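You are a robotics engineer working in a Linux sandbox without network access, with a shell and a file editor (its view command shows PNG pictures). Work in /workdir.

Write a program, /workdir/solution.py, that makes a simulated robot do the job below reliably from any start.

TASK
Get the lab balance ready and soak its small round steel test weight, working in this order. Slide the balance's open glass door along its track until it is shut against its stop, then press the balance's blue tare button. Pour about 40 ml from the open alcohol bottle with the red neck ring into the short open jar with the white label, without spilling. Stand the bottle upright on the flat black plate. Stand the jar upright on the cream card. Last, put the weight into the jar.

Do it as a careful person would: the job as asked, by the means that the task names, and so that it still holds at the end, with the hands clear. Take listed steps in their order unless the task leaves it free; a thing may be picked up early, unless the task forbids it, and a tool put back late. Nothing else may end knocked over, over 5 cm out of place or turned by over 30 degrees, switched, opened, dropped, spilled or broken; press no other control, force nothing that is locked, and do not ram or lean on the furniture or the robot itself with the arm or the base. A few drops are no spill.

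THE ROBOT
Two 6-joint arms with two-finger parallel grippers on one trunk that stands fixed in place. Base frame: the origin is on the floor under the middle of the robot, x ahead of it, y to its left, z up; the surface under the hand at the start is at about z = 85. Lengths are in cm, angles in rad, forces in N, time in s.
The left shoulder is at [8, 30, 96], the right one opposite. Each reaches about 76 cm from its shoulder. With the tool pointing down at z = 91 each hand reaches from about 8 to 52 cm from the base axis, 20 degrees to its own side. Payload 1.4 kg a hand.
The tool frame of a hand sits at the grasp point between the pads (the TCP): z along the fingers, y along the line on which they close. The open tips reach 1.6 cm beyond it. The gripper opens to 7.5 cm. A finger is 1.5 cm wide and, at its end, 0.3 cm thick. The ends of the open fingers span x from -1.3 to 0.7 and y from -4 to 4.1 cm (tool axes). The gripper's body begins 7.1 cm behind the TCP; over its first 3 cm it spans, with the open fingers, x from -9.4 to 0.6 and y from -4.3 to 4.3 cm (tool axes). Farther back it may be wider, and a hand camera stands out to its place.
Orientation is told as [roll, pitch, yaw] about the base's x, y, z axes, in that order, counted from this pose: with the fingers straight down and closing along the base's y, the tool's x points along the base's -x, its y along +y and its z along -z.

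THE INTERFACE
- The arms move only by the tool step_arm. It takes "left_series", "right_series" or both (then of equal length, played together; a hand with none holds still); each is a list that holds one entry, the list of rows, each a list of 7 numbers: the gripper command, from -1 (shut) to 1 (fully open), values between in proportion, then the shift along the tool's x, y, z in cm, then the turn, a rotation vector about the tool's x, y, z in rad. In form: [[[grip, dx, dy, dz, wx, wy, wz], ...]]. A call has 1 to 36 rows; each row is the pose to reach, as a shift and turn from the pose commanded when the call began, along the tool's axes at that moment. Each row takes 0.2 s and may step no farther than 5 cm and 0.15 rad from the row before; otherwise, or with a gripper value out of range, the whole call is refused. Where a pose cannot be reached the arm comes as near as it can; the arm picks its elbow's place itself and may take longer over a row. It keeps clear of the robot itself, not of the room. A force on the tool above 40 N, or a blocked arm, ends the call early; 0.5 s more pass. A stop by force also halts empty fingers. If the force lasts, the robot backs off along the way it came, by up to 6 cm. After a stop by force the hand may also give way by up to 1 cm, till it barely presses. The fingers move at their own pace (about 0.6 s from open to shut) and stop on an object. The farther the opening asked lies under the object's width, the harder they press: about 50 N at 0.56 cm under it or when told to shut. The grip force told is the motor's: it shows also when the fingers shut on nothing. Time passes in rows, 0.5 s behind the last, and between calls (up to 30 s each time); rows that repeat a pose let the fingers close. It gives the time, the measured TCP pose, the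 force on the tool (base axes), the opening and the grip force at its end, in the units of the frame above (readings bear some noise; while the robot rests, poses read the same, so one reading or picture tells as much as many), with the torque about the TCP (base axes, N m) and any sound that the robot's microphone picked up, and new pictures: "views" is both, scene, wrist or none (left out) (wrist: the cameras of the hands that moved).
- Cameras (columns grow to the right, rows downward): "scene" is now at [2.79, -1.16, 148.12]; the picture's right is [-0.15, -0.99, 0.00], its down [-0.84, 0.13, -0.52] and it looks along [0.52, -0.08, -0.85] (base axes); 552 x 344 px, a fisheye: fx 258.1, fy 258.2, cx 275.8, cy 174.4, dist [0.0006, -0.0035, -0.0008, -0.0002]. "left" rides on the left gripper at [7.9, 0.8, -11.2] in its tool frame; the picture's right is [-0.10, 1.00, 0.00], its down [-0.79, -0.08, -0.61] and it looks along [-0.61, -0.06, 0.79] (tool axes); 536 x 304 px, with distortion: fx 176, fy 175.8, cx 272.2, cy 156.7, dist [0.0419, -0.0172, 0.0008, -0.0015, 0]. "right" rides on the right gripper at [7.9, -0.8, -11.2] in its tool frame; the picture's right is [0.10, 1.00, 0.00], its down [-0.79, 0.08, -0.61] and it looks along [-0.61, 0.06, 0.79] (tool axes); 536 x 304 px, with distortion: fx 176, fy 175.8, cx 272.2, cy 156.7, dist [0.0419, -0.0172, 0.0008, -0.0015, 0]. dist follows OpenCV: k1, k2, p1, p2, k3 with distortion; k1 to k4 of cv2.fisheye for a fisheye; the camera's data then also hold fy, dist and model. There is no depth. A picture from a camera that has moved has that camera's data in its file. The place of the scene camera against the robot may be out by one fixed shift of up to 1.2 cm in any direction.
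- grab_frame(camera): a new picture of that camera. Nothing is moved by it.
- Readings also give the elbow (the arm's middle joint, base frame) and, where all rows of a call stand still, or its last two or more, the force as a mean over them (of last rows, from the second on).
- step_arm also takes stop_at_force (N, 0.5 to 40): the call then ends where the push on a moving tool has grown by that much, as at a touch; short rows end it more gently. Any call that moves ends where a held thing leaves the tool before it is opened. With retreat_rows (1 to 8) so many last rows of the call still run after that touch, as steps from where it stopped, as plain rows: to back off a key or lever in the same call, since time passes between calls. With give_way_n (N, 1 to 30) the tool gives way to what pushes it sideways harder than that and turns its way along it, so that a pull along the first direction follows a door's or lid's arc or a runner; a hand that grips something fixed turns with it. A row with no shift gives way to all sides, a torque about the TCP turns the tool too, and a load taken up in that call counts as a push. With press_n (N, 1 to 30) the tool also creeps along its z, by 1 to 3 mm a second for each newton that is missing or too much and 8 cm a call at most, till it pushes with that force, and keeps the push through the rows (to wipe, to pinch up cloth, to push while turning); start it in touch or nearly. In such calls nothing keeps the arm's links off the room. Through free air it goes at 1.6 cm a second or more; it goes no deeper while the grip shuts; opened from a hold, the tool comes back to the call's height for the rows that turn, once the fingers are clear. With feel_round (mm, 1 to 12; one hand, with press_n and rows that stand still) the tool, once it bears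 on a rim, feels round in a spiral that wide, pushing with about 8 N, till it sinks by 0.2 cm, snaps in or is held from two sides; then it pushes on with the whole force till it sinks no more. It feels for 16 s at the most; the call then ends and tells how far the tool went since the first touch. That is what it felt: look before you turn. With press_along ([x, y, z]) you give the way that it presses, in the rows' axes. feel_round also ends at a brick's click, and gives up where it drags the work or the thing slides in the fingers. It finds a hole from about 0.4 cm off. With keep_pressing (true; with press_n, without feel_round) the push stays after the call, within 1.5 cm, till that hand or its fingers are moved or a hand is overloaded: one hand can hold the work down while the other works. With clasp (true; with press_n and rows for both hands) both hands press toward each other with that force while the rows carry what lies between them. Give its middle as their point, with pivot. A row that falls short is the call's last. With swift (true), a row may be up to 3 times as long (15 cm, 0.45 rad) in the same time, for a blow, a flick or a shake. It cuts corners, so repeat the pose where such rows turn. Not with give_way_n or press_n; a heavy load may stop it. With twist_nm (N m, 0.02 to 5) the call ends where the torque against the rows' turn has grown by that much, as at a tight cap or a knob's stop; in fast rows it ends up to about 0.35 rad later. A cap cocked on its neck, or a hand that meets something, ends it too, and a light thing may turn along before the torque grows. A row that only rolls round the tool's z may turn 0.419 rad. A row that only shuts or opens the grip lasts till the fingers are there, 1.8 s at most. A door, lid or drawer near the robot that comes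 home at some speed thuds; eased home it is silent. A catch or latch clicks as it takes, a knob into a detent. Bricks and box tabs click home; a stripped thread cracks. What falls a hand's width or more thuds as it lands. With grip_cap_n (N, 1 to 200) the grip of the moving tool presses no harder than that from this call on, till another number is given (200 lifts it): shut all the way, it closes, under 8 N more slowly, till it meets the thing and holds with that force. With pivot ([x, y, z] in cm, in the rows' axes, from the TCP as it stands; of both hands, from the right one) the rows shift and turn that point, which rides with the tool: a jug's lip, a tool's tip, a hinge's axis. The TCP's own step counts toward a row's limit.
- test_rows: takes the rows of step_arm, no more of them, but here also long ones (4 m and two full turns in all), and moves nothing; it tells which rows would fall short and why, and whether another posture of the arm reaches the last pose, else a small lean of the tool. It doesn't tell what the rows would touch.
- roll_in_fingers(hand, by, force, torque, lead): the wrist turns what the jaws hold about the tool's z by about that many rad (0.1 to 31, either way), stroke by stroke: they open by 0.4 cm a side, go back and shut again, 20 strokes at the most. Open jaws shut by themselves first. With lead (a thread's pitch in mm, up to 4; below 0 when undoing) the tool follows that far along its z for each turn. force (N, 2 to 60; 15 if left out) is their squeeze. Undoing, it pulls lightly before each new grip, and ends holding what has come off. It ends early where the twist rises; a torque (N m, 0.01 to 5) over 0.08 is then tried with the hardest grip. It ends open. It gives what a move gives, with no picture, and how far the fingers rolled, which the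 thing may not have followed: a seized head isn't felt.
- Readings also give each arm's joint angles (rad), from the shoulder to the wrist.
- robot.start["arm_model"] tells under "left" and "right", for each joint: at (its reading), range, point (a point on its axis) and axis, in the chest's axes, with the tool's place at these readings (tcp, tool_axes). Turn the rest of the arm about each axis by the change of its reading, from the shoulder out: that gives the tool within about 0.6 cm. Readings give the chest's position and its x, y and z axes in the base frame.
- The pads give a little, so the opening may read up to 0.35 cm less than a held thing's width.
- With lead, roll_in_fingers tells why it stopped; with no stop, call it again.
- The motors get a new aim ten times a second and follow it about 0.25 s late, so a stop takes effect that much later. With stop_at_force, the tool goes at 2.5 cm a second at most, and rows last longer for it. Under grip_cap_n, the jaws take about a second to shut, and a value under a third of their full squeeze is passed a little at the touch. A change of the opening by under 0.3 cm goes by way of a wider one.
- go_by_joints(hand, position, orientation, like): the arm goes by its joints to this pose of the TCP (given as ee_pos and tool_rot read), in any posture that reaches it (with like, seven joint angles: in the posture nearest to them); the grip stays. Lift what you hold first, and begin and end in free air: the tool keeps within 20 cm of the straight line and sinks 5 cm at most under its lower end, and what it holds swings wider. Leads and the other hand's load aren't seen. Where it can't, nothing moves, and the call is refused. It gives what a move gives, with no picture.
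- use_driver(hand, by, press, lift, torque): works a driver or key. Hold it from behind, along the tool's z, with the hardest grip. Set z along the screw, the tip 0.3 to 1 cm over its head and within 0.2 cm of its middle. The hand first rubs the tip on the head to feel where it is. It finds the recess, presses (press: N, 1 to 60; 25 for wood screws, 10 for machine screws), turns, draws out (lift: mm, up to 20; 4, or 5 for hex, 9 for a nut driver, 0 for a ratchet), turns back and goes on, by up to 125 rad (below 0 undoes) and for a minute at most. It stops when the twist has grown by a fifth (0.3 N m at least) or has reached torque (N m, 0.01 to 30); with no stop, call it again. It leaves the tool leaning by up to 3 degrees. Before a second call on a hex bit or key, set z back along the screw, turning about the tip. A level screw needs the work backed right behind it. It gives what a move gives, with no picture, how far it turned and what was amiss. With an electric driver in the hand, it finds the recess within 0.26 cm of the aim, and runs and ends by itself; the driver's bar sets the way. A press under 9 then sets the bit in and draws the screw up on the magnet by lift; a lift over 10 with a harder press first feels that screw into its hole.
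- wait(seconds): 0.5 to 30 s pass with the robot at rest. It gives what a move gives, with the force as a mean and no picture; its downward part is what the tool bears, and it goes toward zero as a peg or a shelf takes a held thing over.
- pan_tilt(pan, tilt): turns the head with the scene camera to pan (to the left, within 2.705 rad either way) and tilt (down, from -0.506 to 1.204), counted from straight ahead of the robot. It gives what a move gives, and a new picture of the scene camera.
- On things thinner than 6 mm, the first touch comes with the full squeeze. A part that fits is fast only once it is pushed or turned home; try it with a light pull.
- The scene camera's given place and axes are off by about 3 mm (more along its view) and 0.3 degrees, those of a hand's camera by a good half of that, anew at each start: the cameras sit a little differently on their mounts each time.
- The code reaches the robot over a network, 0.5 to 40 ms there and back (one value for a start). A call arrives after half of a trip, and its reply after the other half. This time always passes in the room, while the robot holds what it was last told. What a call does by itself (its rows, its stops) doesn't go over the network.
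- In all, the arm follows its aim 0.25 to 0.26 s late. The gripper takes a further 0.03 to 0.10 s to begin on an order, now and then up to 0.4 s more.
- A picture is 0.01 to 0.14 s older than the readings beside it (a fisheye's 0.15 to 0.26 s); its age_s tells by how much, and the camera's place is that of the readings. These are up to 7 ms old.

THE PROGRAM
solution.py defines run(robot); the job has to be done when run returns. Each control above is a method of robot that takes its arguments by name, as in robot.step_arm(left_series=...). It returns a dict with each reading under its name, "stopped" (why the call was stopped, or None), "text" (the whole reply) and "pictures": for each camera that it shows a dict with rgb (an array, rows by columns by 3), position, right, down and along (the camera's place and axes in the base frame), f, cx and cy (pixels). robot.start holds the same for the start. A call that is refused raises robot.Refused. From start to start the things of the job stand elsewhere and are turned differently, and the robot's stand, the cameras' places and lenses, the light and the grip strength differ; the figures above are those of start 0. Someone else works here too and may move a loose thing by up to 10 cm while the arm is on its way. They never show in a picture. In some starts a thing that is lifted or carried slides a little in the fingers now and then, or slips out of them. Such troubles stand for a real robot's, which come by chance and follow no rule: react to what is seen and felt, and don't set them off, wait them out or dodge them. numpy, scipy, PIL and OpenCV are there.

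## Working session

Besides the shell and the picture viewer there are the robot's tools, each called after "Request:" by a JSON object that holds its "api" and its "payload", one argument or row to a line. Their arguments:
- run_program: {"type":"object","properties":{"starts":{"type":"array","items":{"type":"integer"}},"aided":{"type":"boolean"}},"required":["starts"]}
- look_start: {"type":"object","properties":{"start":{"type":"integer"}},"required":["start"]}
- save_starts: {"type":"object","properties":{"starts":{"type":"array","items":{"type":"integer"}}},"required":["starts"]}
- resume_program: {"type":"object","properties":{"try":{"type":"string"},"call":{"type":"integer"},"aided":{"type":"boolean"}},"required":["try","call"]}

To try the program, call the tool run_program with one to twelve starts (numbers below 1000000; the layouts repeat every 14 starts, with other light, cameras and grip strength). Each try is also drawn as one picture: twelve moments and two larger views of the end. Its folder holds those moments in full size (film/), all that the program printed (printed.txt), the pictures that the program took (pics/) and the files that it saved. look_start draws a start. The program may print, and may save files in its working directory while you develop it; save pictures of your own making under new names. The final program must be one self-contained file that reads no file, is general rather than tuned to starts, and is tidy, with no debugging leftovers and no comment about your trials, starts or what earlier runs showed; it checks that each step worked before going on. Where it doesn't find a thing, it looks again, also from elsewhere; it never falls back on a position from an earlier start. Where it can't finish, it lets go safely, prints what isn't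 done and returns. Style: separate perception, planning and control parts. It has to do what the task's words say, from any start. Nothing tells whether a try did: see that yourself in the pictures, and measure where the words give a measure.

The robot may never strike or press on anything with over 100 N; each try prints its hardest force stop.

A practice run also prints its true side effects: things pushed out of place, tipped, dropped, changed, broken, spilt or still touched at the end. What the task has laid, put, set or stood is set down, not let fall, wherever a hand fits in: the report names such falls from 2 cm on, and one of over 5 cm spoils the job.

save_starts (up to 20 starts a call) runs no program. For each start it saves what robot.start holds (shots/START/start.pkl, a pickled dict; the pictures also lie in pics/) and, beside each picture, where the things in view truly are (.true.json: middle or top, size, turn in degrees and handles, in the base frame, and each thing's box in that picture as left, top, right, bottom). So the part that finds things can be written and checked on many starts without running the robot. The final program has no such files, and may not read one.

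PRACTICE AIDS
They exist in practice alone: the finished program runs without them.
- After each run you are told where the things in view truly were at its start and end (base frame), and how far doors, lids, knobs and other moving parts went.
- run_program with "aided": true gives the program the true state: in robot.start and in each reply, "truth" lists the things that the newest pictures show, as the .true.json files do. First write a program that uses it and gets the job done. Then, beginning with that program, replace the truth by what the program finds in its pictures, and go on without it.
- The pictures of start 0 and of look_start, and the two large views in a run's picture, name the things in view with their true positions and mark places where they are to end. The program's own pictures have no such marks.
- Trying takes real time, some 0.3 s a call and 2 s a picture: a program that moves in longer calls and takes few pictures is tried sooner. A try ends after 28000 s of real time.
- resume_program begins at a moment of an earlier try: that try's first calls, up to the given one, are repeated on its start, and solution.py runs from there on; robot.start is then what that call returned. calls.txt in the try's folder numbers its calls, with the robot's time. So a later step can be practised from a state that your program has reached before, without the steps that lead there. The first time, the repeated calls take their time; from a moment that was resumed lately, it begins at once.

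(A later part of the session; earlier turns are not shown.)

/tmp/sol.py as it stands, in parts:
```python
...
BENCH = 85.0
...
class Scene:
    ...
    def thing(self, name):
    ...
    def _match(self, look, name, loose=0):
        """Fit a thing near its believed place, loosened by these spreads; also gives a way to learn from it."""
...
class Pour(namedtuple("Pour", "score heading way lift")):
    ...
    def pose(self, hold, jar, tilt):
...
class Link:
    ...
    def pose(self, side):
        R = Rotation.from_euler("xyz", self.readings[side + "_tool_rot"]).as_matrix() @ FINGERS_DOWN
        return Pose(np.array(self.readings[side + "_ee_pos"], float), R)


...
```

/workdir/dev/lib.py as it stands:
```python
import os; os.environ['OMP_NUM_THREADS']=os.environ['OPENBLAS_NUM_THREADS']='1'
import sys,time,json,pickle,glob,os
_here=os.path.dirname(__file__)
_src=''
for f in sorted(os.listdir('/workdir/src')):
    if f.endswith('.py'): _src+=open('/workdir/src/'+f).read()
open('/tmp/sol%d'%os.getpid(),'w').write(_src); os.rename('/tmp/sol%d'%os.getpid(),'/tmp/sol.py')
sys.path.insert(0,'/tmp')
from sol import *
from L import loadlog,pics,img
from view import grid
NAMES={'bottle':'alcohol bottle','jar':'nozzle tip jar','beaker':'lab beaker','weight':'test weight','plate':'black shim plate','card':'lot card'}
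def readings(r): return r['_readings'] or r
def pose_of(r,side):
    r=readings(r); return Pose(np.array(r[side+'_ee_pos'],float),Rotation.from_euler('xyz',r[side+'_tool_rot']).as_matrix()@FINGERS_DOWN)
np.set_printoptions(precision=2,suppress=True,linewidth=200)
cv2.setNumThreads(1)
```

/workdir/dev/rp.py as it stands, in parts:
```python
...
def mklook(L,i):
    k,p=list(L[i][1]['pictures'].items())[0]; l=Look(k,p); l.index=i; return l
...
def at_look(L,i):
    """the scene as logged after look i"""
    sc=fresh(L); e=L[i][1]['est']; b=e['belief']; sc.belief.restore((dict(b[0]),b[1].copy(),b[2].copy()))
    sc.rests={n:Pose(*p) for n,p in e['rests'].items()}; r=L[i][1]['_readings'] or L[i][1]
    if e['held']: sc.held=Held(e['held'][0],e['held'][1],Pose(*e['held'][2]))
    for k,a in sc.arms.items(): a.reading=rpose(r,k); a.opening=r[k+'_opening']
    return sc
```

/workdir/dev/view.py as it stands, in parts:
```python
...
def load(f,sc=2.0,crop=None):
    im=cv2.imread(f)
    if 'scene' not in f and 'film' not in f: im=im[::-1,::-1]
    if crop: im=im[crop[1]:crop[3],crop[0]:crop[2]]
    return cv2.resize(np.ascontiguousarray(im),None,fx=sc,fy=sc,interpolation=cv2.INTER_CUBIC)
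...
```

View /tmp/v.png

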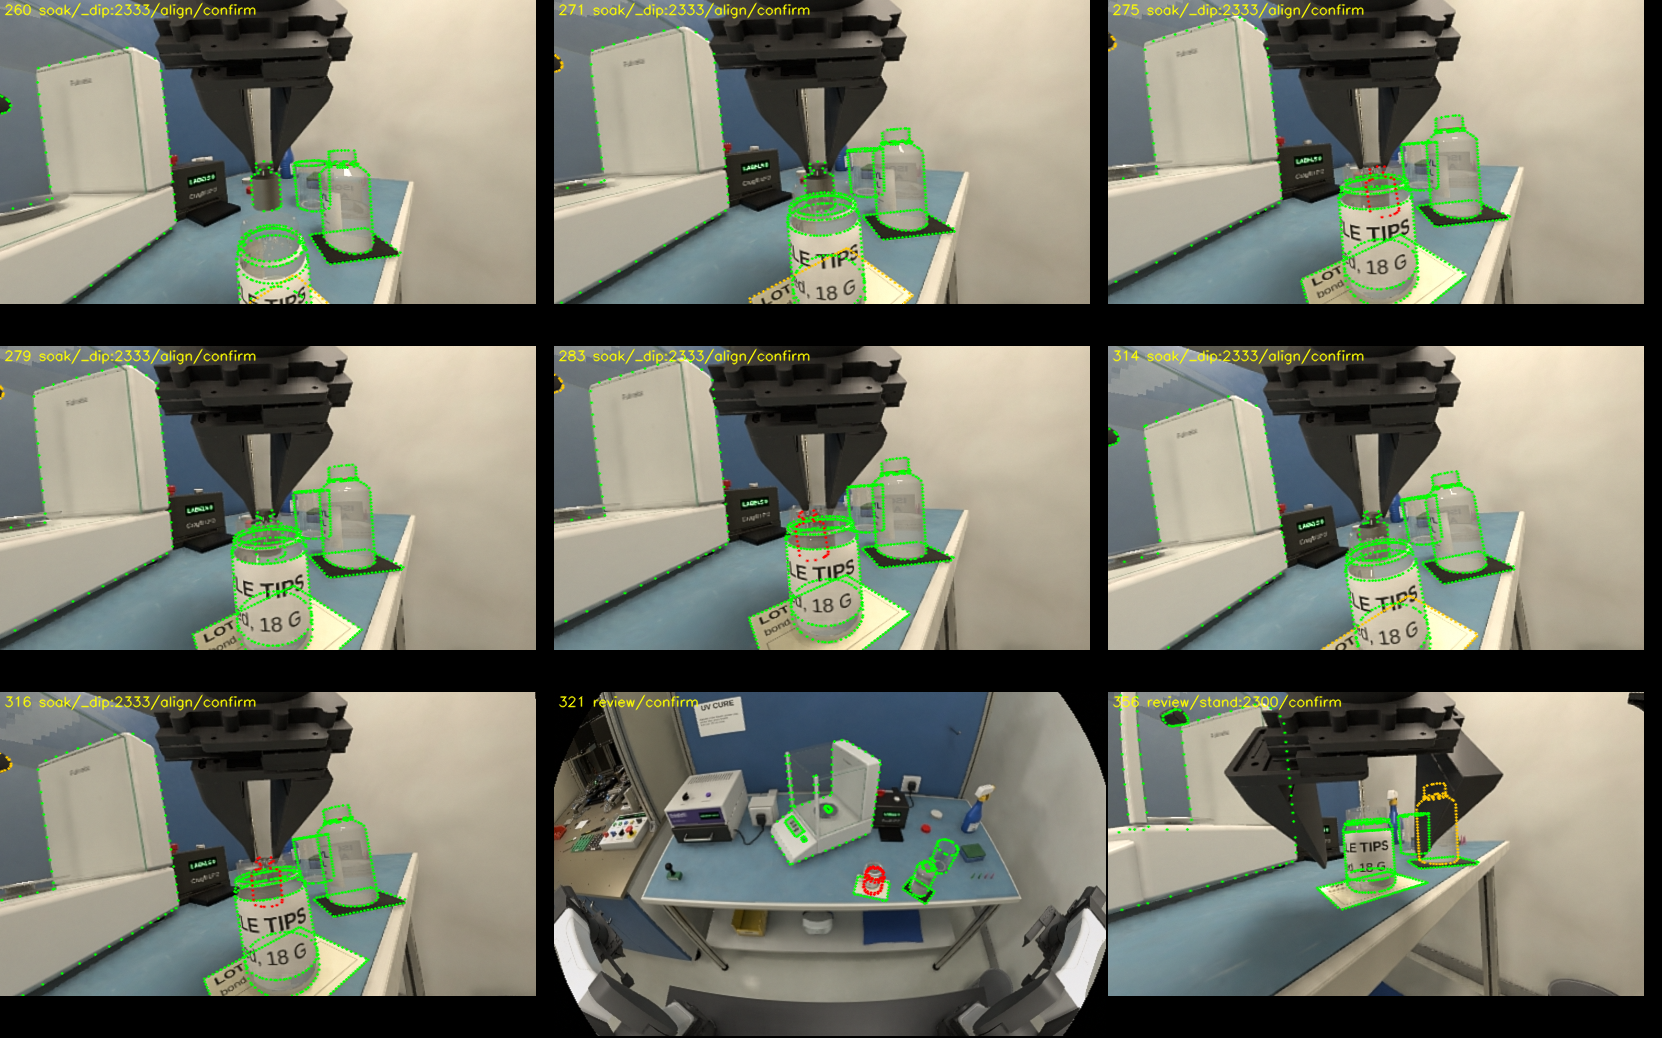

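```bash
cd /workdir; cat src/1f_scene.py
```

```text
def spreads(turn, shift):
    return np.r_[np.full(3, turn * DEG), np.full(3, shift)]


def adjusted(belief, frame, name):
    """A frame moved by a small unknown turn and shift along its own axes."""
    change, (p, R) = belief[name], frame.pose
    return Frame(joined(frame.pose, Pose(change[3:], rot(change[:3]))),
                 frame.effects + [(name, np.vstack([turns(p, R.T), slides(R.T)]))])


class TrueArm:
    """Where an arm truly is: its readings, with what the belief holds of their errors."""

    OFFSETS = np.array([0.4, 0.35, 0.15, 2.3, 1.9, 2.4]) * DEG
    SAG = np.array([0, 0.95, 1.4, 1.5, 8.5, 0]) * 1e-2 * DEG
    HAND_MIDDLE = np.array([-3.0, 0.0, -12.0])
    DRIFT = spreads(0.12, 0.12)

    def __init__(self, belief, side, kinematics, reading):
        self.belief, self.side, self.kinematics = belief, side, kinematics
        self.reading, self.opening = reading, OPEN
        belief.reset((side, "base"), 0, spreads(0.55, 1.0))
        belief.reset((side, "offsets"), 0, self.OFFSETS)
        belief.reset((side, "drift"), 0, self.DRIFT)
        belief.reset((side, "mount"), 0, spreads(0.17, 0.17))
        # The readings are calibrated to give the tool's place, though not its turn, in the first posture.
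        tool = self.tool()
        gains = belief.motions(tool.effects, tool.pose.p)[3:]
        belief.learn(gains, np.eye(3) / 0.5 ** 2, (reading.p - tool.pose.p) / 0.5 ** 2, 0)

    def note(self, reading, opening):
        """Take in new readings; the farther the arm has moved, the less is known of their error."""
        keep = np.exp(-norm(self.kinematics.joints(reading) - self.kinematics.joints(self.reading)) / 0.3)
        self.belief.loosen((self.side, "drift"), self.DRIFT * np.sqrt(1 - keep ** 2), keep)
        self.reading, self.opening = reading, opening

    def tool(self, reading=None):
        """The frame of the tool when the readings give this pose."""
        reading, kinematics = reading or self.reading, self.kinematics
        joints = kinematics.joints(reading)
        plain, points, axes = kinematics.forward(joints)
        sag = self.SAG * (np.cross(axes, carried(plain, self.HAND_MIDDLE) - points) @ -UP)
        bent, points, axes = kinematics.forward(joints + sag + self.belief[self.side, "offsets"])
        base = adjusted(self.belief, Frame(Pose(kinematics.base, np.eye(3)), []), (self.side, "base"))
        pose = joined(base.pose, shifted(joined(bent, relative(plain, reading)), -kinematics.base))
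        frame = Frame(pose, base.effects + [((self.side, "offsets"), turns(points, axes))])
        return adjusted(self.belief, frame, (self.side, "drift"))

    def reading_for(self, pose):
        """What the readings give when the tool truly has this pose."""
        reading = pose
        for _ in range(3):
            reading = joined(reading, relative(self.tool(reading).pose, pose))
        return reading

    def camera(self, view):
        tool = self.tool()
        frame = Frame(joined(tool.pose, relative(self.reading, view.pose)), tool.effects)
        return adjusted(self.belief, frame, (self.side, "mount"))

    def bodies(self):
        pose = self.tool().pose
        return [(hand_body(self.opening), pose), (forearm_body(self.kinematics.posture(pose)[1]), STANDING)]


Held = namedtuple("Held", "side name pose")


class Look:
    """One picture, from the camera named source; seen tells of each thing whether it was in its place."""

    def __init__(self, source, picture):
        self.source, self.view = source, View(picture)
        self.edges, self.seen = Edges(self.view), {}


class Scene:
    """Estimates from the pictures where the things, the hands and the cameras truly are."""

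    def __init__(self, kinematics, readings):
        self.belief = Belief()
        self.belief.reset("head", 0, spreads(0.35, 0.6))
        self.arms = {side: TrueArm(self.belief, side, kinematics[side], readings[side]) for side in SIDES}
        self.rests, self.handled = {}, set()
        self.held = self.bench = self.clutter = None

    def resting(self):
        """The names of the known things that are in no hand."""
        return [name for name in self.rests if not (self.held and name == self.held.name)]

    def camera(self, look):
        if look.source in SIDES:
            return self.arms[look.source].camera(look.view)
        return adjusted(self.belief, Frame(look.view.pose, []), "head")

    def thing(self, name):
        if self.held and name == self.held.name:
            tool = adjusted(self.belief, self.arms[self.held.side].tool(), "held")
            return Frame(joined(tool.pose, self.held.pose), tool.effects)
        owner = "balance" if name in ("button", "knob") else name
        x, y, yaw = self.belief[owner]
        pose = Pose(np.array([x, y, BENCH]), rot(UP * yaw))
        effects = [(owner, np.vstack([slides(np.eye(3)[:2]), turns(pose.p, UP[None])]))]
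        if name == "knob":
            pose = shifted(pose, -self.belief["gap"] * pose.R[:, 0])
            effects.append(("gap", slides(-pose.R.T[:1])))
        return Frame(joined(pose, self.rests[owner]), effects)

    def expect(self, name, place, spread, rest=STANDING):
        """Believe a thing to be at place (x, y, yaw), resting on the bench in this way."""
        self.belief.reset(name, place, (spread, spread, 5 * DEG))
        self.rests[name] = rest

    def expect_gap(self, gap, spread):
        """Believe the door to stand open by so much."""
        self.belief.reset("gap", gap, [spread])

    def take(self, side, name):
        """The thing is now between the pads, which have centred it."""
        tool, thing = self.arms[side].tool().pose, relative(self.arms[side].tool().pose, self.thing(name).pose)
        square = swing(thing.R[:, 2], unit(thing.R[:, 2] * (1, 0, 1)))
        self.held = Held(side, name, Pose(square @ thing.p * (1, 0, 1), square @ thing.R))
        self.belief.reset("held", 0, (0.4 * DEG, 0.6 * DEG, 0.4 * DEG, 0.1, 0.05, 0.1))
        self.handled.add(name)

    def release(self, spread, height=0.0):
        """The held thing now rests this high over the bench, about below where it was held."""
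        name, pose = self.held.name, self.thing(self.held.name).pose
        self.held = None
        if name == "weight" and lies(pose):
            self.expect(name, (*(pose.p + WEIGHT_MIDDLE * pose.R[:, 2])[:2], bearing(pose.R[:, 2])), spread, LYING)
        else:
            self.expect(name, (*pose.p[:2], 0), spread, shifted(STANDING, height * UP))

    def forget(self, name):
        """The thing is no longer in a hand or on the bench."""
        self.held = None if self.held and self.held.name == name else self.held
        self.rests.pop(name, None)

    def _solids(self, but):
        """The arms and the things that can hide another."""
        names = {"balance", "bottle", "jar", "weight"} & set(self.rests) - {but}
        return ([(BODIES[name], self.thing(name).pose) for name in names]
                + [body for arm in self.arms.values() for body in arm.bodies()])

    def _orient(self, look):
        """Learn the camera's turn from upright lines and from those along the bench and the balance."""
        camera, ends = self.camera(look), look.edges.segments()
        far = camera.pose.p + 150 * look.view.sights(ends.mean(1)) @ camera.pose.R.T
        others = [(BODIES[name], self.thing(name).pose) for name in FLATS if name in self.rests]
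        for body, pose in self._solids("balance") + others:
            free = ~body.covers(within(pose, camera.pose.p), within(pose, far), 0.5)
            ends, far = ends[free], far[free]
        if len(ends) >= 8:
            gains = np.vstack([self.belief.gains(camera.effects)[:3], self.belief.gains([("room", [[1.0]])]),
                               self.belief.gains([("balance", UP[:, None])])])
            doubt = np.eye(5) * (0.15 * DEG) ** 2
            directions = [self.belief["room"][0], self.belief["balance"][2]]
            evidence = fit_directions(ends, directions, self.belief.about(gains) + doubt, look.view, camera.pose)
            self.belief.learn(gains, *evidence, doubt)

    def _match(self, look, name, loose=0):
        """Fit a thing near its believed place, loosened by these spreads; also gives a way to learn from it."""
        camera = self.camera(look)
        if name == "fingers":
            arm = self.arms[look.source]
            thing, body = arm.tool(), fingertips_body(arm.opening)
        else:
            thing, body = self.thing(name), BODIES[name]
        solids = self._solids("balance" if name in ("button", "knob") else name)

        def hidden(points):
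            if name == "fingers":
                return within(thing.pose, points)[:, 2] < -1.3
            return np.any([solid.covers(within(pose, camera.pose.p), within(pose, points), 0.15)
                           for solid, pose in solids], 0)

        fit = OutlineFit(look.edges, camera.pose, body, thing.pose, hidden)
        gains = self.belief.motions(thing.effects, fit.middle) - self.belief.motions(camera.effects, fit.middle)
        doubt = np.diag(spreads(0.1 + body.error / body.size / DEG, body.error + 0.3 / fit.scale) ** 2)
        match = fit.match(self.belief.about(gains) + doubt + np.diag(np.zeros(6) + np.square(loose)))
        if name in SHAPES:
            # The edges of glass and of bright steel tell little of a thing's size, and so of its range.
            doubt[3:, 3:] += 0.025 ** 2 * np.outer(fit.middle - camera.pose.p, fit.middle - camera.pose.p)
        return match, lambda: self.belief.learn(gains, match.information, match.pull, doubt)

    def _fits(self, name, match):
        return match.quality > LEAST_QUALITY["lying weight" if name == "weight" and lies(match.pose) else name]

    def _sight(self, look, name):
        """Whether a thing is in its place (None if too little of it would show), learning from it if so."""
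        match, learn = self._match(look, name)
        if self._fits(name, match) and match.shown > 0.25:
            learn()
            return True
        return False if match.shown > 0.55 else None

    def _sight_held(self, look):
        """Like _sight, for the held thing, which may have slid in the fingers."""
        name, tool = self.held.name, self.arms[self.held.side].tool().pose
        before, body = self.thing(name).pose, BODIES[name]
        firm, learn = self._match(look, name)
        downward = np.r_[spreads(4, 0.1)[:5], 0.4 + 0.25 * body.size]
        for slide, margin in ((downward, 0.07), (spreads(7, 0.7), 0.15)):
            loose = self._match(look, name, slide)[0] if firm.quality < 0.92 - margin else firm
            if loose.quality > max(firm.quality + margin, LEAST_QUALITY[name]) and (
                    norm(carried(loose.pose, body.middle) - carried(before, body.middle)) > 0.25
                    or norm(loose.pose.R[:, 2] - before.R[:, 2]) > 0.25 / body.size):
                self.held = self.held._replace(pose=relative(tool, loose.pose))
                self.belief.reset("held", 0, spreads(2, 0.2))
                firm, learn = self._match(look, name)
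        if firm.quality <= LEAST_QUALITY[name] and name != "weight" and self._find_in_hand(look):
            firm, learn = self._match(look, name)
        if firm.quality > LEAST_QUALITY[name]:
            learn()
        return firm.quality > LEAST_QUALITY[name]

    def _find_in_hand(self, look):
        """Search for the held thing where it would be if it had slid far down and swung."""
        held, tool, matches = self.held, self.arms[self.held.side].tool().pose, []
        pose, pads = joined(tool, held.pose), tool.R[:, 1]
        for drop, pitch, roll in product((1.0, 2.2, 3.4), (-14, 0, 14), (-10, 0, 10)):
            turn = rot((pitch * pads + roll * np.cross(pads, UP)) * DEG)
            foot = pose.p - drop * UP
            self.held = held._replace(pose=relative(tool, Pose(tool.p + turn @ (foot - tool.p), turn @ pose.R)))
            matches.append(self._match(look, held.name, spreads(5, 0.6))[0])
        best = max(matches, key=lambda match: match.quality * (match.shown > 0.5))
        found = best.shown > 0.5 and best.quality > LEAST_QUALITY[held.name] + 0.1
        self.held = held._replace(pose=relative(tool, best.pose)) if found else held
        if found:
            self.belief.reset("held", 0, spreads(2, 0.2))
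        return found

    def observe(self, look):
        """Learn from all that a picture shows of the things that are known."""
        holds = self.held and self.held.side == look.source
        if look.source in SIDES and not holds and self.arms[look.source].opening > 2.5:
            self._sight(look, "fingers")
        if holds:
            look.seen[self.held.name] = self._sight_held(look)
        self._orient(look)
        eye, balance = self.camera(look).pose.p, self.thing("balance").pose
        names = sorted(self.resting(), key=lambda name: norm(self.thing(name).pose.p - eye) + 99 * (name == "beaker"))
        if unit(within(balance, eye) - Balance.BUTTON) @ Balance.PANEL_NORMAL > 0.35:
            names.append("button")
        if within(balance, eye)[1] > Balance.KNOB_SHUT[1]:
            names.append("knob")
        for name in names:
            if name in self.rests:
                self.belief.loosen(name, (0.02, 0.02, 0.03 * DEG))
            look.seen[name] = self._sight(look, name)

    def calibrate(self, look):
        """Observe with a hand's camera whose error is little known, but only if the things then fit."""
        belief = self.belief.copy()
        self.observe(look)
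        seen = [answer for name, answer in look.seen.items() if answer is not None and name != "beaker"]
        good = sum(seen) >= max(2, 0.7 * len(seen))
        if not good:
            self.belief.restore(belief)
        return good

    def _materials(self, look, but):
        """The picture's colour classes, with the known things and all beside the bench counted as clear."""
        camera, view = self.camera(look).pose, look.view
        classes = colour_classes(view, camera)
        flats = [(BODIES[name], self.thing(name).pose) for name in FLATS if name in self.rests and name != but]
        known = np.max([silhouette(view, camera, body, pose) for body, pose in self._solids(but) + flats], 0)
        known = cv2.dilate(known, np.ones((3, 3), np.uint8))
        rays = view.sights(np.moveaxis(np.indices(view.size), 0, -1)).swapaxes(0, 1) @ camera.R.T
        spots = camera.p + rays * ((BENCH - camera.p[2]) / np.minimum(rays[..., 2:], -0.01))
        beside = np.zeros_like(known) if self.bench is None else ~self.bench.holds(spots)
        explained = np.float32(known | beside)
        for material in ("white", "grey", "steel", "glint"):
            classes[material] *= 1 - 0.5 * explained
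        return dict(classes, clear=np.maximum(classes["mat"], 0.8 * explained))

    def _possible(self, look, name, feet):
        """Those of these places on the bench where the picture could show the thing."""
        feet = feet[self.bench.holds(feet, 2.5)]
        for other in set(self.rests) & {"balance", "bottle", "jar", "beaker"} - {name} if name in SHAPES else ():
            local = within(self.thing(other).pose, feet + 4 * UP)
            feet = feet[~np.any([part.holds(local, SHAPES[name].radius - 0.8) for part in BODIES[other].parts], 0)]
        if name == "weight":
            # Much else looks like a small grey blob, so keep to the hands' reach and to what was free mat.
            feet = feet[np.min([norm(feet - arm.kinematics.base) for arm in self.arms.values()], 0) < 67]
            if look.source == "scene" and name in self.rests and self.clutter:
                feet = feet[self.clutter.distance(feet + UP) > 0.5]
        return feet

    def find(self, look, name, around=None, radius=14.0, elsewhere=False):
        """Search a picture for a thing: all over the bench, round a point, or there but not at it."""
        camera, template, by_hand = self.camera(look).pose, TEMPLATES[name], look.source in SIDES
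        feet = self._possible(look, name, bench_grid(np.array([35.0, 0, 0]), 80, template.step) if around is None
                              else bench_grid(around, radius, template.step))
        classes, belief, rests, options = self._materials(look, name), self.belief.copy(), dict(self.rests), []
        for spot, score in likely_places(look.view, camera, classes, template, feet):
            if score < template.least - 0.2 * by_hand or (elsewhere and norm(spot[:2] - around[:2]) < 2.5):
                continue
            postures = [(spot + (0, 0, yaw * DEG), STANDING) for yaw in (range(-12, 13, 3) if template.span else [0])]
            if name == "weight" and score > template.least and (by_hand or name in self.handled):
                postures.append((lying_place(look.view, camera, classes, spot), LYING))
            for place, rest in postures:
                self.expect(name, place, 0.4 * template.step + 0.3, rest)
                match = self._match(look, name)[0]
                if self._fits(name, match) and match.shown > 0.4:
                    options.append((score + match.quality, place, rest))
        if not options:
            self.belief.restore(belief)
            self.rests = rests
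            return False
        _, place, rest = max(options, key=lambda option: option[0])
        self.expect(name, place, 0.4 * template.step + 0.3, rest)
        learn = self._match(look, name)[1]
        self.belief.loosen(name, (4, 4, 10 * DEG))
        learn()
        look.seen[name] = True
        return True

    def find_moved(self, look):
        """Search an observed picture for the loose things that were not in their places."""
        by_hand = look.source in SIDES
        for name in self.resting():
            if look.seen[name] is False and (name in ("bottle", "jar") if by_hand else name != "balance"):
                self.find(look, name, self.thing(name).pose.p, 4.0 if by_hand else 14.0)
        if "beaker" not in self.rests and not by_hand:
            self.find(look, "beaker")

    def survey(self, look):
        """Find in a picture of the head's camera what is not known yet."""
        camera = self.camera(look).pose
        corners = mat_corners(look.view, camera, colour_classes(look.view, camera))
        self.bench = Convex(corners if self.bench is None else np.vstack([corners, self.bench.corners]))
        for name in TEMPLATES:
            if name not in self.rests:
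                self.find(look, name)
        if "room" not in self.belief and "balance" in self.rests:
            self.belief.reset("room", main_direction(look.edges, camera), [1.5 * DEG])
            self.expect_gap(0.7 * Balance.TRACK, 3.0)
        if "balance" in self.rests:
            self.observe(look)
            camera = self.camera(look).pose
            self.clutter = Clutter(look.view, camera, self._materials(look, None), self.bench)
```

```bash
cd /workdir; cat src/2a_model.py; cat src/1b_bodies.py
```

```text
# ======================================================================================
# Planning
# ======================================================================================

class Kinematics:
    """Closed-form kinematics of one arm: a turret, three parallel joints, and two in the wrist."""

    def __init__(self, model, chest):
        moving = [i for i, (low, high) in enumerate(model["range"]) if high > low]
        self.rest, self.limits, points, axes = (
            np.array(model[key], float)[moving] for key in ("at", "range", "point", "axis"))
        self.points, self.axes = points + chest, unit(axes)
        self.tool = Pose(np.array(model["tcp"]) + chest, rot(rotvec(np.array(model["tool_axes"]).T)))
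        self.base = self.points[0]
        wrist = self.points[5] + self.axes[5] * ((self.points[4] - self.points[5]) @ self.axes[5])
        self.wrist = self.tool.R.T @ (wrist - self.tool.p)
        chain = np.vstack([self.points[1:4], wrist])
        plane = np.stack([(chain - self.base) @ np.cross(self.axes[1], UP), chain[:, 2]], -1)
        self.shoulder, self.links = plane[0], norm(np.diff(plane, axis=0))
        fingers = self.tool.R[:, 2]
        self.signs = np.round([self.axes[0] @ UP, -1, -1, -1,
                               self.axes[4] @ np.cross(fingers, self.axes[1]), self.axes[5] @ fingers])
        self.zero = self.rest - self.signs * self._solve(self.tool)[0]

    def _solve(self, pose):
        wrist = pose.p + pose.R @ self.wrist
        out = unit(level(wrist - self.base))
        fingers = pose.R[..., 2]
        sideways = np.arcsin(np.clip((fingers * np.cross(UP, out)).sum(-1), -1, 1))
        hand = np.arctan2(fingers[..., 2], (fingers * out).sum(-1))
        upper, fore, last = self.links
        dr = norm(level(wrist - self.base)) - last * np.cos(hand) - self.shoulder[0]
        dz = wrist[..., 2] - last * np.sin(hand) - self.shoulder[1]
        bend = np.arccos(np.clip((dr ** 2 + dz ** 2 - upper ** 2 - fore ** 2) / (2 * upper * fore), -1, 1))
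        rise = np.arctan2(dz, dr) + np.arctan2(fore * np.sin(bend), upper + fore * np.cos(bend))
        back = np.cos(hand)[..., None] * UP - np.sin(hand)[..., None] * out
        roll = np.arctan2((pose.R[..., 1] * back).sum(-1), -(pose.R[..., 0] * back).sum(-1))
        angles = np.stack([np.arctan2(out[..., 1], out[..., 0]), rise, -bend,
                           hand - rise + bend, sideways, roll], -1)
        shoulder = level(self.base) + self.shoulder[0] * out + self.shoulder[1] * UP
        elbow = shoulder + upper * (np.cos(rise)[..., None] * out + np.sin(rise)[..., None] * UP)
        knuckle = shoulder + dr[..., None] * out + dz[..., None] * UP
        links = [elbow + s * (knuckle - elbow) for s in (0, 0.25, 0.5, 0.75, 1)]
        links += [(knuckle + wrist) / 2, wrist + 6 * back]
        return angles, np.stack(links, -2)

    def joints(self, pose):
        return self.zero + self.signs * self._solve(pose)[0]

    def posture(self, pose, offsets=0):
        """How far the joints' readings stay from their ends, and the middles of balls that fill the links."""
        angles, links = self._solve(pose)
        q = self.zero + self.signs * angles - offsets
        slack = np.minimum(q - self.limits[:, 0], self.limits[:, 1] - q).min(-1)
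        return np.minimum(slack, -angles[..., 2] - 0.15), links

    def forward(self, q):
        """The tool's pose at these joint angles, with a point on each joint's axis and that axis."""
        R, t, points, axes = np.eye(3), np.zeros(3), [], []
        for point, axis, angle in zip(self.points, self.axes, q - self.rest):
            points.append(R @ point + t)
            axes.append(R @ axis)
            step = cv2.Rodrigues(axis * angle)[0]
            R, t = R @ step, R @ (point - step @ point) + t
        return Pose(R @ self.tool.p + t, R @ self.tool.R), np.array(points), np.array(axes)

    def heading_to(self, point):
        return bearing(point - self.base)


LINK_RADIUS = 3.7
# Sections of a finger along the tool's z: z, x of its back edge, thickness in front and at the back.
FINGER = [(1.6, -0.6, 0.2, 0.2), (0.6, -1.5, 0.4, 0.3), (-0.6, -2.6, 0.65, 0.5), (-2.0, -3.9, 1.15, 0.8),
          (-3.2, -5.0, 1.65, 1.0), (-4.5, -7.0, 2.2, 1.3), (-5.6, -9.7, 2.5, 1.5), (-7.0, -9.7, 2.5, 1.5)]
FINGER_FRONT = 0.65
PALM = [(x, y, z, 0.0) for x in (-9.9, -6.3, -2.7, 0.9) for y in (-4.3, 0, 4.3) for z in (-6.5, -8.5)]
MOTORS = [(-4.4, 0, -11, 3), (-4.4, 0, -15, 3), (-4.4, 0, -19, 3), (-8, 0, -10, 1.8)]
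CAMERA_STALK = [(1, 0, -12.2, 0.6), (3.2, 0, -12.2, 0.7), (5.4, 0, -12, 0.9), (8.7, 0, -11.7, 2.0)]


def finger_balls(opening, sides=(-1, 1), sections=FINGER):
    balls = []
    for (z, back, front_thickness, back_thickness), side in product(sections, sides):
        for s in (0, 0.5, 1):
            x = FINGER_FRONT + s * (back - FINGER_FRONT)
            thickness = front_thickness + s * (back_thickness - front_thickness)
            balls.append((x, side * (opening / 2 + thickness), z, 0.0))
        balls.append((back, side * opening / 2, z, 0.0))
    return np.array(balls)


def hand_balls(opening):
    """Balls (x, y, z, radius) in the tool's frame that stand for the hand."""
    return np.vstack([finger_balls(opening), PALM, MOTORS, CAMERA_STALK])


def mouth_fit(hold, opening, R, radius):
    """How deep a held thing can hang in a round mouth, and the middle of that mouth from the TCP."""
    sections = ndimage.zoom(np.array(FINGER), (5, 1), order=1)
    points, fit = np.vstack([finger_balls(opening, sections=sections), hold.balls()])[:, :3] @ R.T, None
    for depth in np.arange(0.5, SHAPES["jar"].height - 0.6, 0.125):
        middle, needed = cv2.minEnclosingCircle(np.float32(points[points[:, 2] < points[:, 2].min() + depth, :2]))
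        if needed > radius and fit:
            break
        fit = depth, np.r_[middle, points[:, 2].min() + depth]
    return fit


class Hold(namedtuple("Hold", "name foot axis")):
    """A thing in the fingers: the middle of its foot and its axis, in the tool's frame."""

    @classmethod
    def of(cls, name, thing, tool):
        return cls(name, within(tool, thing.p), thing.R[:, 2] @ tool.R)

    def balls(self):
        rings = [circle(radius, z, 12) for radius, z in SHAPES[self.name].profile]
        rings.append(circle(SHAPES[self.name].radius, 0.35 * SHAPES[self.name].height, 12))
        points = self.foot + np.vstack(rings) @ swing(UP, self.axis).T
        return np.c_[points, np.zeros(len(points))]

    def height(self, tool):
        """How high its lowest point is over the bench when the tool has this pose."""
        return carried(tool, self.balls()[:, :3])[:, 2].min() - BENCH

    def upright(self, heading):
        """Tool axes that hold the thing upright with the fingers toward this heading."""
        R = swing(self.axis, UP)
        return rot(UP * (heading - bearing(np.cross(R[:, 1], UP)))) @ R

    def over(self, spot, R):
        """The pose with these tool axes that has the thing's middle over a spot and its lowest point level with it."""
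        middle = R @ (self.foot + self.axis * SHAPES[self.name].height / 2)
        return Pose(spot - level(middle) - UP * (R[..., 2, :] @ self.balls()[:, :3].T).min(-1)[..., None], R)

    def standing(self, foot, heading):
        return self.over(foot, self.upright(heading))


def box_distance(points, low, high):
    d = np.maximum(np.array(low) - points, points - np.array(high))
    return norm(np.maximum(d, 0)) + np.minimum(d.max(-1), 0)


class World:
    """What the scene holds at one moment, as the planner needs it."""

    def __init__(self, scene):
        self.balance = Balance(*scene.belief["balance"], scene.belief["gap"][0])
        self.things = {name: scene.thing(name).pose for name in scene.rests}
        self.obstacles = set(scene.resting()) & set(SHAPES)
        self.bench, self.clutter = scene.bench, scene.clutter
        self.kinematics = {side: arm.kinematics for side, arm in scene.arms.items()}
        self.offsets = {side: scene.belief[side, "offsets"] for side in SIDES}

    def top(self, name):
        """The middle of a flat thing's upper face."""
        return self.things[name].p + UP * FLATS[name][2]

    def free_spots(self, name):
        """Places on the mat round a thing that are clear of the mat's edge and of the other things."""
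        spots = bench_grid(self.things[name].p, 18, 3.0)
        gaps = [self.distance(spots + 2 * UP, (name,)), self.clutter.distance(spots + 2 * UP)]
        gaps += [norm(spots - self.things[flat].p) - 2 for flat in set(FLATS) & set(self.things)]
        return spots[self.bench.holds(spots, -4) & (np.min(gaps, 0) > 6)]

    def distance(self, points, skip=()):
        """From each point to the nearest known obstacle above the bench."""
        distances = [np.full(points.shape[:-1], 50.0)]
        if "balance" not in skip:
            q = self.balance.local(points)
            panel = (q - Balance.BUTTON) @ Balance.PANEL_NORMAL + 0.25
            distances += [box_distance(q, (-16.6, -10.6, 0), (6.5, 10.6, 31)),
                          np.maximum(box_distance(q, (5, -10.3, 0), (16.8, 10.3, 8)), panel),
                          box_distance(q, (-11.2 - self.balance.gap, 9.6, 8), (0, 10.5, 30))]
            if "knob" not in skip:
                distances.append(norm(points - self.balance.knob()) - 1.0)
        for name in self.obstacles - set(skip):
            q = within(self.things[name], points)
            out, over = norm(q[..., :2]) - SHAPES[name].radius_at(q[..., 2]), q[..., 2] - SHAPES[name].height
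            distances.append(np.where((out > 0) & (over > 0), np.hypot(out, over), np.maximum(out, over)))
        return np.min(distances, 0)




class Convex:
    """The convex hull of some points."""

    def __init__(self, points):
        points = np.array(points, float)
        hull = ConvexHull(points)
        self.corners, self.planes = points[hull.vertices], hull.equations
        faces, corners = np.nonzero(hull.neighbors > np.arange(len(hull.neighbors))[:, None])
        self.faces = np.stack([faces, hull.neighbors[faces, corners]], -1)
        self.edges = points[np.stack([hull.simplices[faces, (corners + k) % 3] for k in (1, 2)], -1)]

    def outline(self, eye):
        facing = self.planes @ np.r_[eye, 1] > 0
        return self.edges[facing[self.faces].sum(1) == 1]

    def holds(self, points, grow=0.0):
        return (points @ self.planes[:, :3].T + self.planes[:, 3]).max(-1) < grow

    def covers(self, eye, points, grow=0.0, reach=1.0):
        """Whether the sights from the eye to these points, reach times as long, pass through it."""
        slopes = (points - eye) @ self.planes[:, :3].T + 1e-12
        crossings = (grow - self.planes @ np.r_[eye, 1]) / slopes
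        return np.where(slopes < 0, crossings, 0).max(1) < np.where(slopes > 0, crossings, reach).min(1)


class Body:
    """How a thing looks: convex parts, rings (radius, height, half thickness), and its error in cm."""

    def __init__(self, parts, rings=(), error=0.04):
        self.parts, self.rings, self.error = [Convex(part) for part in parts], rings, error
        corners = np.vstack(parts)
        self.middle = (corners.min(0) + corners.max(0)) / 2
        self.size = norm(corners - self.middle).max()

    def outline(self, eye, count):
        """Evenly spread points on the edges that the eye sees, and the edges' directions."""
        groups = [part.outline(eye) for part in self.parts]
        for radius, height, thickness in self.rings:
            line = circle(radius, height, 32)
            aside = unit(np.cross(np.cross(UP, line), line - eye))
            for offset in {-thickness, thickness}:
                groups.append(np.stack([line + offset * aside, np.roll(line + offset * aside, 1, 0)], 1))
        edges, owner = np.vstack(groups), np.repeat(np.arange(len(groups)), [len(group) for group in groups])
        ends = np.r_[0, np.cumsum(norm(unit(edges[:, 1] - eye) - unit(edges[:, 0] - eye)))]
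        index = np.interp((np.arange(count) + 0.5) / count * ends[-1], ends, np.arange(len(ends)))
        whole = index.astype(int)
        spans = edges[whole, 1] - edges[whole, 0]
        points, shown = edges[whole, 0] + (index - whole)[:, None] * spans, np.ones(count, bool)
        for k, part in enumerate(self.parts):
            others = (owner[whole] != k) & (owner[whole] < len(self.parts))
            shown &= ~(others & part.covers(eye, points, reach=9.0))
        return points[shown], unit(spans[shown])

    def covers(self, eye, points, grow=0.0):
        return np.any([part.covers(eye, points, grow) for part in self.parts], 0)


BALL = unit(np.array([way for way in product((-1, 0, 1), repeat=3) if any(way)], float))


def box(low, high):
    return lattice(*zip(low, high))


def turned(*profile):
    return np.vstack([circle(radius, height, 32) for radius, height in profile])


def rounded(*corners):
    """Points of a block with rounded edges, from the middles of the corners on its +y side."""
    return np.vstack([0.64 * BALL + (x, side * y, z) for (x, y, z), side in product(corners, (-1, 1))])


def flat_body(name):
    length, width, thickness = FLATS[name]
    return Body([box((-length / 2, -width / 2, 0), (length / 2, width / 2, thickness))])


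def on_panel(points):
    """Points given from the tare button (down the panel, toward the door's side, out of the panel)."""
    normal = Balance.PANEL_NORMAL
    return Balance.BUTTON + points @ np.array([(normal[2], 0, -normal[0]), (0, 1, 0), normal])


def hand_body(opening):
    fingers = [finger_balls(opening, (side,))[:, :3] for side in (-1, 1)]
    return Body(fingers + [box((-9.9, -4.6, -22), (0.9, 4.6, -6.0))])


def forearm_body(links):
    return Body([np.vstack([ball + (LINK_RADIUS + 1) * BALL for ball in links[:-1]])])


def fingertips_body(opening):
    corners = [(0.65, 0.02, 1.52), (0.65, 0.24, 1.52), (-0.6, 0.02, 1.52), (-0.6, 0.12, 1.52),
               (0.65, 0.07, -1.5), (0.65, 0.8, -1.5), (-3.07, 0.07, -1.5), (-3.07, 0.17, -1.5)]
    return Body([(np.array(corners) + (0, opening / 2, 0)) * (1, side, 1) for side in (-1, 1)])


BODIES = {
    "bottle": Body([turned(*SHAPES["bottle"].profile[:5]), turned(*SHAPES["bottle"].profile[4:])],
                   [(1.815, 11.0, 0.145)]),
    "jar": Body([turned(*SHAPES["jar"].profile[:4])], [(2.45, 7.35, 0.145), (2.81, 1.34, 0), (2.81, 6.35, 0)]),
    "beaker": Body([turned(*SHAPES["beaker"].profile)], [(3.7, 9.5, 0)], error=0.2),
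    "weight": Body([turned(*SHAPES["weight"].profile[part] - (0.035, 0))
                    for part in (slice(3), slice(3, 5), slice(4, None))]),
    "plate": flat_body("plate"),
    "card": flat_body("card"),
    "balance": Body([rounded((-16, 9.65, 1.4), (6, 9.65, 1.4), (6, 10, 7.3), (-15.8, 10, 7.3)),
                     rounded((5, 9.4, 1.4), (16.2, 9.4, 1.4), (14.75, 9.5, 3.1), (5, 9.5, 7.2)),
                     rounded((-15.85, 9.9, 8), (-11.65, 9.9, 8), (-11.65, 9.9, 30.4), (-15.85, 9.9, 30.4)),
                     box((5.6, 9.75, 8), (6.5, 10.6, 31)), box((5.6, -10.6, 8), (6.5, -9.75, 31))], error=0.15),
    "button": Body([on_panel(box((-0.67, -1.06, -0.3), (0.67, 1.06, -0.05))),
                    on_panel(box((-1.76, -13.1, -0.26), (1.84, -3.0, -0.24)))]),
    "knob": Body([turned((0.55, -1.43), (0.67, 0.35), (0.52, 0.5))[:, (0, 2, 1)] + Balance.KNOB_SHUT]),
}
# How a thing rests on the bench: its pose against the spot where it is.
STANDING = Pose(np.zeros(3), np.eye(3))
LYING = Pose(np.array([-WEIGHT_MIDDLE, 0.0, SHAPES["weight"].radius]), rot([0, np.pi / 2, 0]))
# The least share of its outline that must lie on edges for a thing to count as seen.
LEAST_QUALITY = {"balance": 0.65, "button": 0.62, "knob": 0.5, "card": 0.62, "plate": 0.6, "bottle": 0.43,
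                 "jar": 0.42, "beaker": 0.48, "weight": 0.56, "lying weight": 0.33, "fingers": 0.7}
```

```bash
cd /workdir/runs; for d in 02[5678]_start* 031_start*; do [ -f $d/log.txt ] && echo $d $(grep "_dip.*align/confirm L\|_dip.*align/confirm R" $d/log.txt | sed -E 's/.* (L|R) (wei.[0-9]+)?.*tilt ([0-9.]+) z ([0-9.]+).*/\2:\3@\4/' | tr '\n' ' ' | sed 's/wei//g'); done | cut -c1-220 | tail -50; cat ../dev/rp.py
```

```text
025_start18 +75:0.4@10.33 +85:0.1@8.75 +78:0.4@6.48 :0.6@4.43
025_start25 +86:0.2@10.27 +89:0.4@9.18 +87:0.2@8.91 +76:0.2@6.46 :0.7@4.82 :0.1@4.54
025_start26 +58:0.3@10.06 +66:0.2@10.37 +66:0.3@8.93 !61:0.1@6.90 !49:0.4@4.90
025_start28 +97:0.2@10.32 +93:0.2@8.85 +91:0.5@6.55 :0.1@4.56
025_start37 +84:0.3@10.37 +79:0.1@8.67 +83:0.2@8.89 +71:0.3@6.45 :0.4@4.63
025_start55 +77:1.0@10.18 +78:1.0@10.36 +72:0.3@8.88 +66:0.4@6.80 :0.4@4.89
027_start1 +88:0.2@10.29 +87:0.2@8.88 +80:0.5@6.60 :0.2@4.40
027_start12 +78:2.9@10.37 +64:3.5@10.32 +59:3.5@8.73 +64:3.2@9.09 !39:3.6@6.70 !41:3.1@7.06 +60:3.3@5.21
027_start4 +78:0.2@10.34 +86:0.2@8.85 +81:0.2@6.52 :0.4@4.63
028_start100 +81:0.3@10.11 +81:0.2@10.12 +78:0.2@9.96 +83:0.2@8.72 +78:0.2@8.75 +82:0.2@6.41 :0.1@4.48
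028_start101 +85:0.4@10.47 +91:0.4@8.92 +84:0.0@6.55 :0.1@4.56
028_start102 +81:0.1@10.18 +84:0.0@10.36 +82:0.2@8.88 +78:0.4@6.80 +76:0.3@6.51 :0.2@4.47
028_start103 +63:0.3@10.19 +71:0.1@10.15 +70:0.4@10.35 +75:0.1@8.80 +75:0.4@6.62 :0.2@4.70
028_start104 +86:0.8@10.43 +85:0.2@10.25 +88:0.2@9.09 +87:0.2@8.81 +86:0.4@6.61 :0.2@4.52
028_start105 +82:0.2@10.33 +77:0.3@8.89 +73:0.5@6.99 !33:0.4@4.90 +52:0.2@4.99
028_start106 +88:0.3@10.31 +86:0.1@8.81 +83:0.4@6.72 :0.4@4.75
028_start107 +75:0.2@10.24 +88:0.4@8.85 +77:0.3@6.32 +80:0.4@6.52 :0.4@4.30 :0.4@4.46
028_start109 +84:0.2@10.35 +81:0.2@8.82 +89:0.1@6.71 :0.4@4.69
028_start111 +76:0.2@10.29 +75:0.5@8.80 +71:0.1@6.33 +59:0.3@6.46 :0.1@4.44
028_start98 +93:0.1@10.21 +92:0.0@9.03 +76:0.4@6.75 :0.5@4.71
028_start99 +92:0.3@10.39 +91:0.2@10.35 +92:0.1@8.85 +91:0.2@6.56 :0.2@4.51
031_start110 +73:0.5@10.18 +70:0.6@9.87 +67:0.2@10.33 +66:0.1@8.89 !60:0.2@6.79 +56:1.9@5.86
031_start112 +85:0.2@10.37 +80:0.3@8.83 +88:0.1@6.65 :0.3@4.63
031_start113 +90:0.3@10.14 +88:0.5@10.38 +90:0.2@8.81 +83:0.8@6.64 +84:0.6@6.65 :0.3@4.66
031_start114 +76:0.3@10.28 +80:0.4@8.79 +82:0.2@8.96 +76:0.4@6.57 +75:0.4@6.61 +79:0.2@6.55 :0.4@4.94 !67:0.4@4.63
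031_start115 +87:0.1@10.26 +89:0.4@8.80 +87:0.5@8.90 +81:0.0@6.41 +89:0.3@6.66 :0.3@4.40 :0.3@4.46
031_start116 +80:0.2@10.35 +87:0.0@8.96 +64:0.3@6.73 :0.4@4.79 :0.4@4.35 :0.3@4.80
031_start117 +79:1.3@10.38 +71:1.3@10.25 +77:1.3@8.67 +78:1.3@6.15 :1.6@4.07
031_start118 +89:0.3@10.26 +86:0.2@8.81 +69:0.2@6.58 :0.6@4.57 :0.2@4.38
031_start119 +68:0.2@10.20 +82:0.2@8.95 +72:0.2@6.80 +78:0.1@7.06 !47:5.1@4.92 +71:3.8@5.60 !54:6.2@4.83 +68:5.1@10.33 +65:5.0@8.83 +76:4.9@9.32 +77:5.1@9.02 !60:5.2@6.72 +72:5.1@6.93 !62:5.0@5.20
031_start120 +93:0.3@10.43 +92:0.2@8.92 :0.6@6.80 :0.5@6.86 :0.1@5.15
031_start121 +84:0.1@10.40 +80:0.2@10.29 +84:0.1@8.71 +89:0.5@9.08 +83:0.2@8.81 +84:0.5@6.63 :0.4@4.71
031_start125 +80:0.2@10.29 +78:0.2@8.79 +73:0.2@6.56 :0.3@4.75
# offline replay of the perception events of a logged run
from V import *
NAMES={'bottle': 'alcohol bottle', 'jar': 'nozzle tip jar', 'beaker': 'lab beaker', 'weight': 'test weight', 'plate': 'black shim plate', 'card': 'lot card'}
def rpose(r,side): return Pose(np.array(r[side+'_ee_pos'],float),Rotation.from_euler('xyz',r[side+'_tool_rot']).as_matrix()@FINGERS_DOWN)
def fresh(L):
    s=L[0][1]; chest=np.array(s['chest position'])
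    return Scene({k:Kinematics(s['arm_model'][k],chest) for k in SIDES},{k:rpose(s,k) for k in SIDES})
def mklook(L,i):
    k,p=list(L[i][1]['pictures'].items())[0]; l=Look(k,p); l.index=i; return l
def replay(L,upto=10**9,scene=None,first=0):
    """yields (call, method, args, result, scene)"""
    scene=scene or fresh(L); looks={}
    for i,side,name,args,kw in L[0][1]['events']:
        if i>upto: break
        if i<first: continue
        a=[]
        for kind,x in args:
            if kind=='look':
                if x not in looks: looks={k:v for k,v in looks.items() if k>x-8}; looks[x]=mklook(L,x)
                x=looks[x]
            a.append((x[0][2] if name=='release' else Pose(*x)) if kind=='pose' else x)
        yield i,name,a,getattr(scene.arms[side] if name=='note' else scene,name)(*a,**kw),scene
def at_look(L,i):
    """the scene as logged after look i"""
    sc=fresh(L); e=L[i][1]['est']; b=e['belief']; sc.belief.restore((dict(b[0]),b[1].copy(),b[2].copy()))
    sc.rests={n:Pose(*p) for n,p in e['rests'].items()}; r=L[i][1]['_readings'] or L[i][1]
    if e['held']: sc.held=Held(e['held'][0],e['held'][1],Pose(*e['held'][2]))
    for k,a in sc.arms.items(): a.reading=rpose(r,k); a.opening=r[k+'_opening']
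    return sc
```

```bash
cd /workdir/dev; export MALLOC_TRIM_THRESHOLD_=1000000000 MALLOC_MMAP_THRESHOLD_=1000000000; head -20 g1.py; cat > s10.py <<'E'
# share shown of held things at logged looks
from rp import *
for run in sys.argv[1:]:
    L=load(run); out={}
    for i,(t,r,a) in enumerate(L):
        e=r.get('est')
        if e and e['held'] and e['held'][0] in r['pictures']:
            sc=at_look(L,i); m=sc._match(mklook(L,i),e['held'][1])[0]
            out.setdefault(e['held'][1],[]).append('%d%s'%(m.shown*100,'@%.1f'%(sc.thing('weight').pose.p[2]-BENCH) if e['held'][1]=='weight' else ''))
    print(run); [print('  ',k,' '.join(v)) for k,v in out.items()]
E
python3 s10.py 031_start119 031_start110 031_start120 031_start114 028_start105 027_start12
```

```text
# camera pose from truth-placed things, each picture on its own -> /tmp/cams.pkl
from lib import *
from v2 import truth_balance
RUNS=['008_start0']+['009_start%d'%i for i in (1,2,3,4,5,6,7,8,9,11,12,13)]
def ll(run):
    import L as LL
    d=f'/workdir/runs/{run}'
    L=pickle.load(open(d+'/log.pkl','rb')); last=None
    for i,(t,r,a) in enumerate(L):
        if 'left_ee_pos' in r: last=r
        r['_readings']=last if last is not r else None
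        for p in (r.get('pictures') or {}).values():
            if p.get('rgb') is None: p['rgb']=cv2.imdecode(p['png'],1)
    return L
def truth_poses(r,b):
    out={}
    for th in r.get('truth',[]):
        for k,n in NAMES.items():
            if th['name']==n and th['tilt']==0 and abs(th['foot_top_z'][0]-85)<.35:
                out[k]=Pose(np.r_[th['centre'][:2],th['foot_top_z'][0]],rot(UP*th['yaw']*DEG))
031_start119
   bottle 81 85 85 83 85 85 85 85 85 85 85 85 84 85 85 85 84 85 85 85 85 85 85 85 84 84 83 81 81 82 82 82 80 81 81 80 80 81
   jar 100 100 100 100 100 100 99 99 99 99 99 99 99
   weight 100@1.9 94@2.2 94@2.3 94@2.1 100@10.2 94@9.0 66@6.8 66@7.1 0@4.9 50@5.6 26@4.8 100@2.4 100@2.3 100@2.0 100@10.3 100@8.8 97@9.3 97@9.0 65@6.7 70@6.9 48@5.2
031_start110
   bottle 85 85 84 85 85 85 85 85 85 85 85 85 85 86 85 85 85 85 85 84 83 82 82 82 82 85 85 85 84 85 85 85 85 85 85 85 86 85 86 85
   jar 100 99 99 99 100 100 100 100 100
   weight 94@1.6 100@2.5 100@2.2 97@2.1 97@10.2 97@9.9 97@10.3 97@8.9 66@6.8 38@5.9
031_start120
   bottle 81 81 81 81 81 81 81 81 81 81 81 80 80 80 80 80 81 80 81 81 81 81 81 81 81 80 80 80 80 80 80 80 81 80 78 79 79 79 79 78 79 79 78 79
   jar 100 99 100 100 100 100 100
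   weight 61@2.0 67@2.3 64@2.2 61@2.2 61@10.4 61@8.9 0@6.8 0@6.9 0@5.1
031_start114
   bottle 84 83 84 84 82 82 84 85 85 84 84 82 84 84 82 84 82 82 80 78 80 79 79 79 79 80 79 80 80 79 78 80 80 80 80 80 80 80 80 80 80
   jar 100 100 100 100 100 100 100 100
   weight 91@2.0 91@2.3 91@2.2 94@2.2 86@10.3 91@8.8 91@9.0 59@6.6 61@6.6 58@6.5 32@4.9 0@4.6
028_start105
   bottle 80 78 78 80 79 78 78 78 78 78 78 78 76 78 77 79 77
   jar 100 100 100 100 99
   weight 94@2.1 94@2.1 91@2.1 94@2.3 92@10.3 91@8.9 62@7.0 0@4.9 32@5.0
027_start12
   bottle 84 82 84 84 84 85 85 85 85 85 85 85 85 85 83 82 82 85 84
   jar 99 99 99 100 100 100 100 100
   weight 87@2.2 87@0.7 87@-0.1 95@1.6 95@2.3 92@2.0 100@10.4 89@10.3 92@8.7 92@9.1 64@6.7 66@7.1 35@5.2
```

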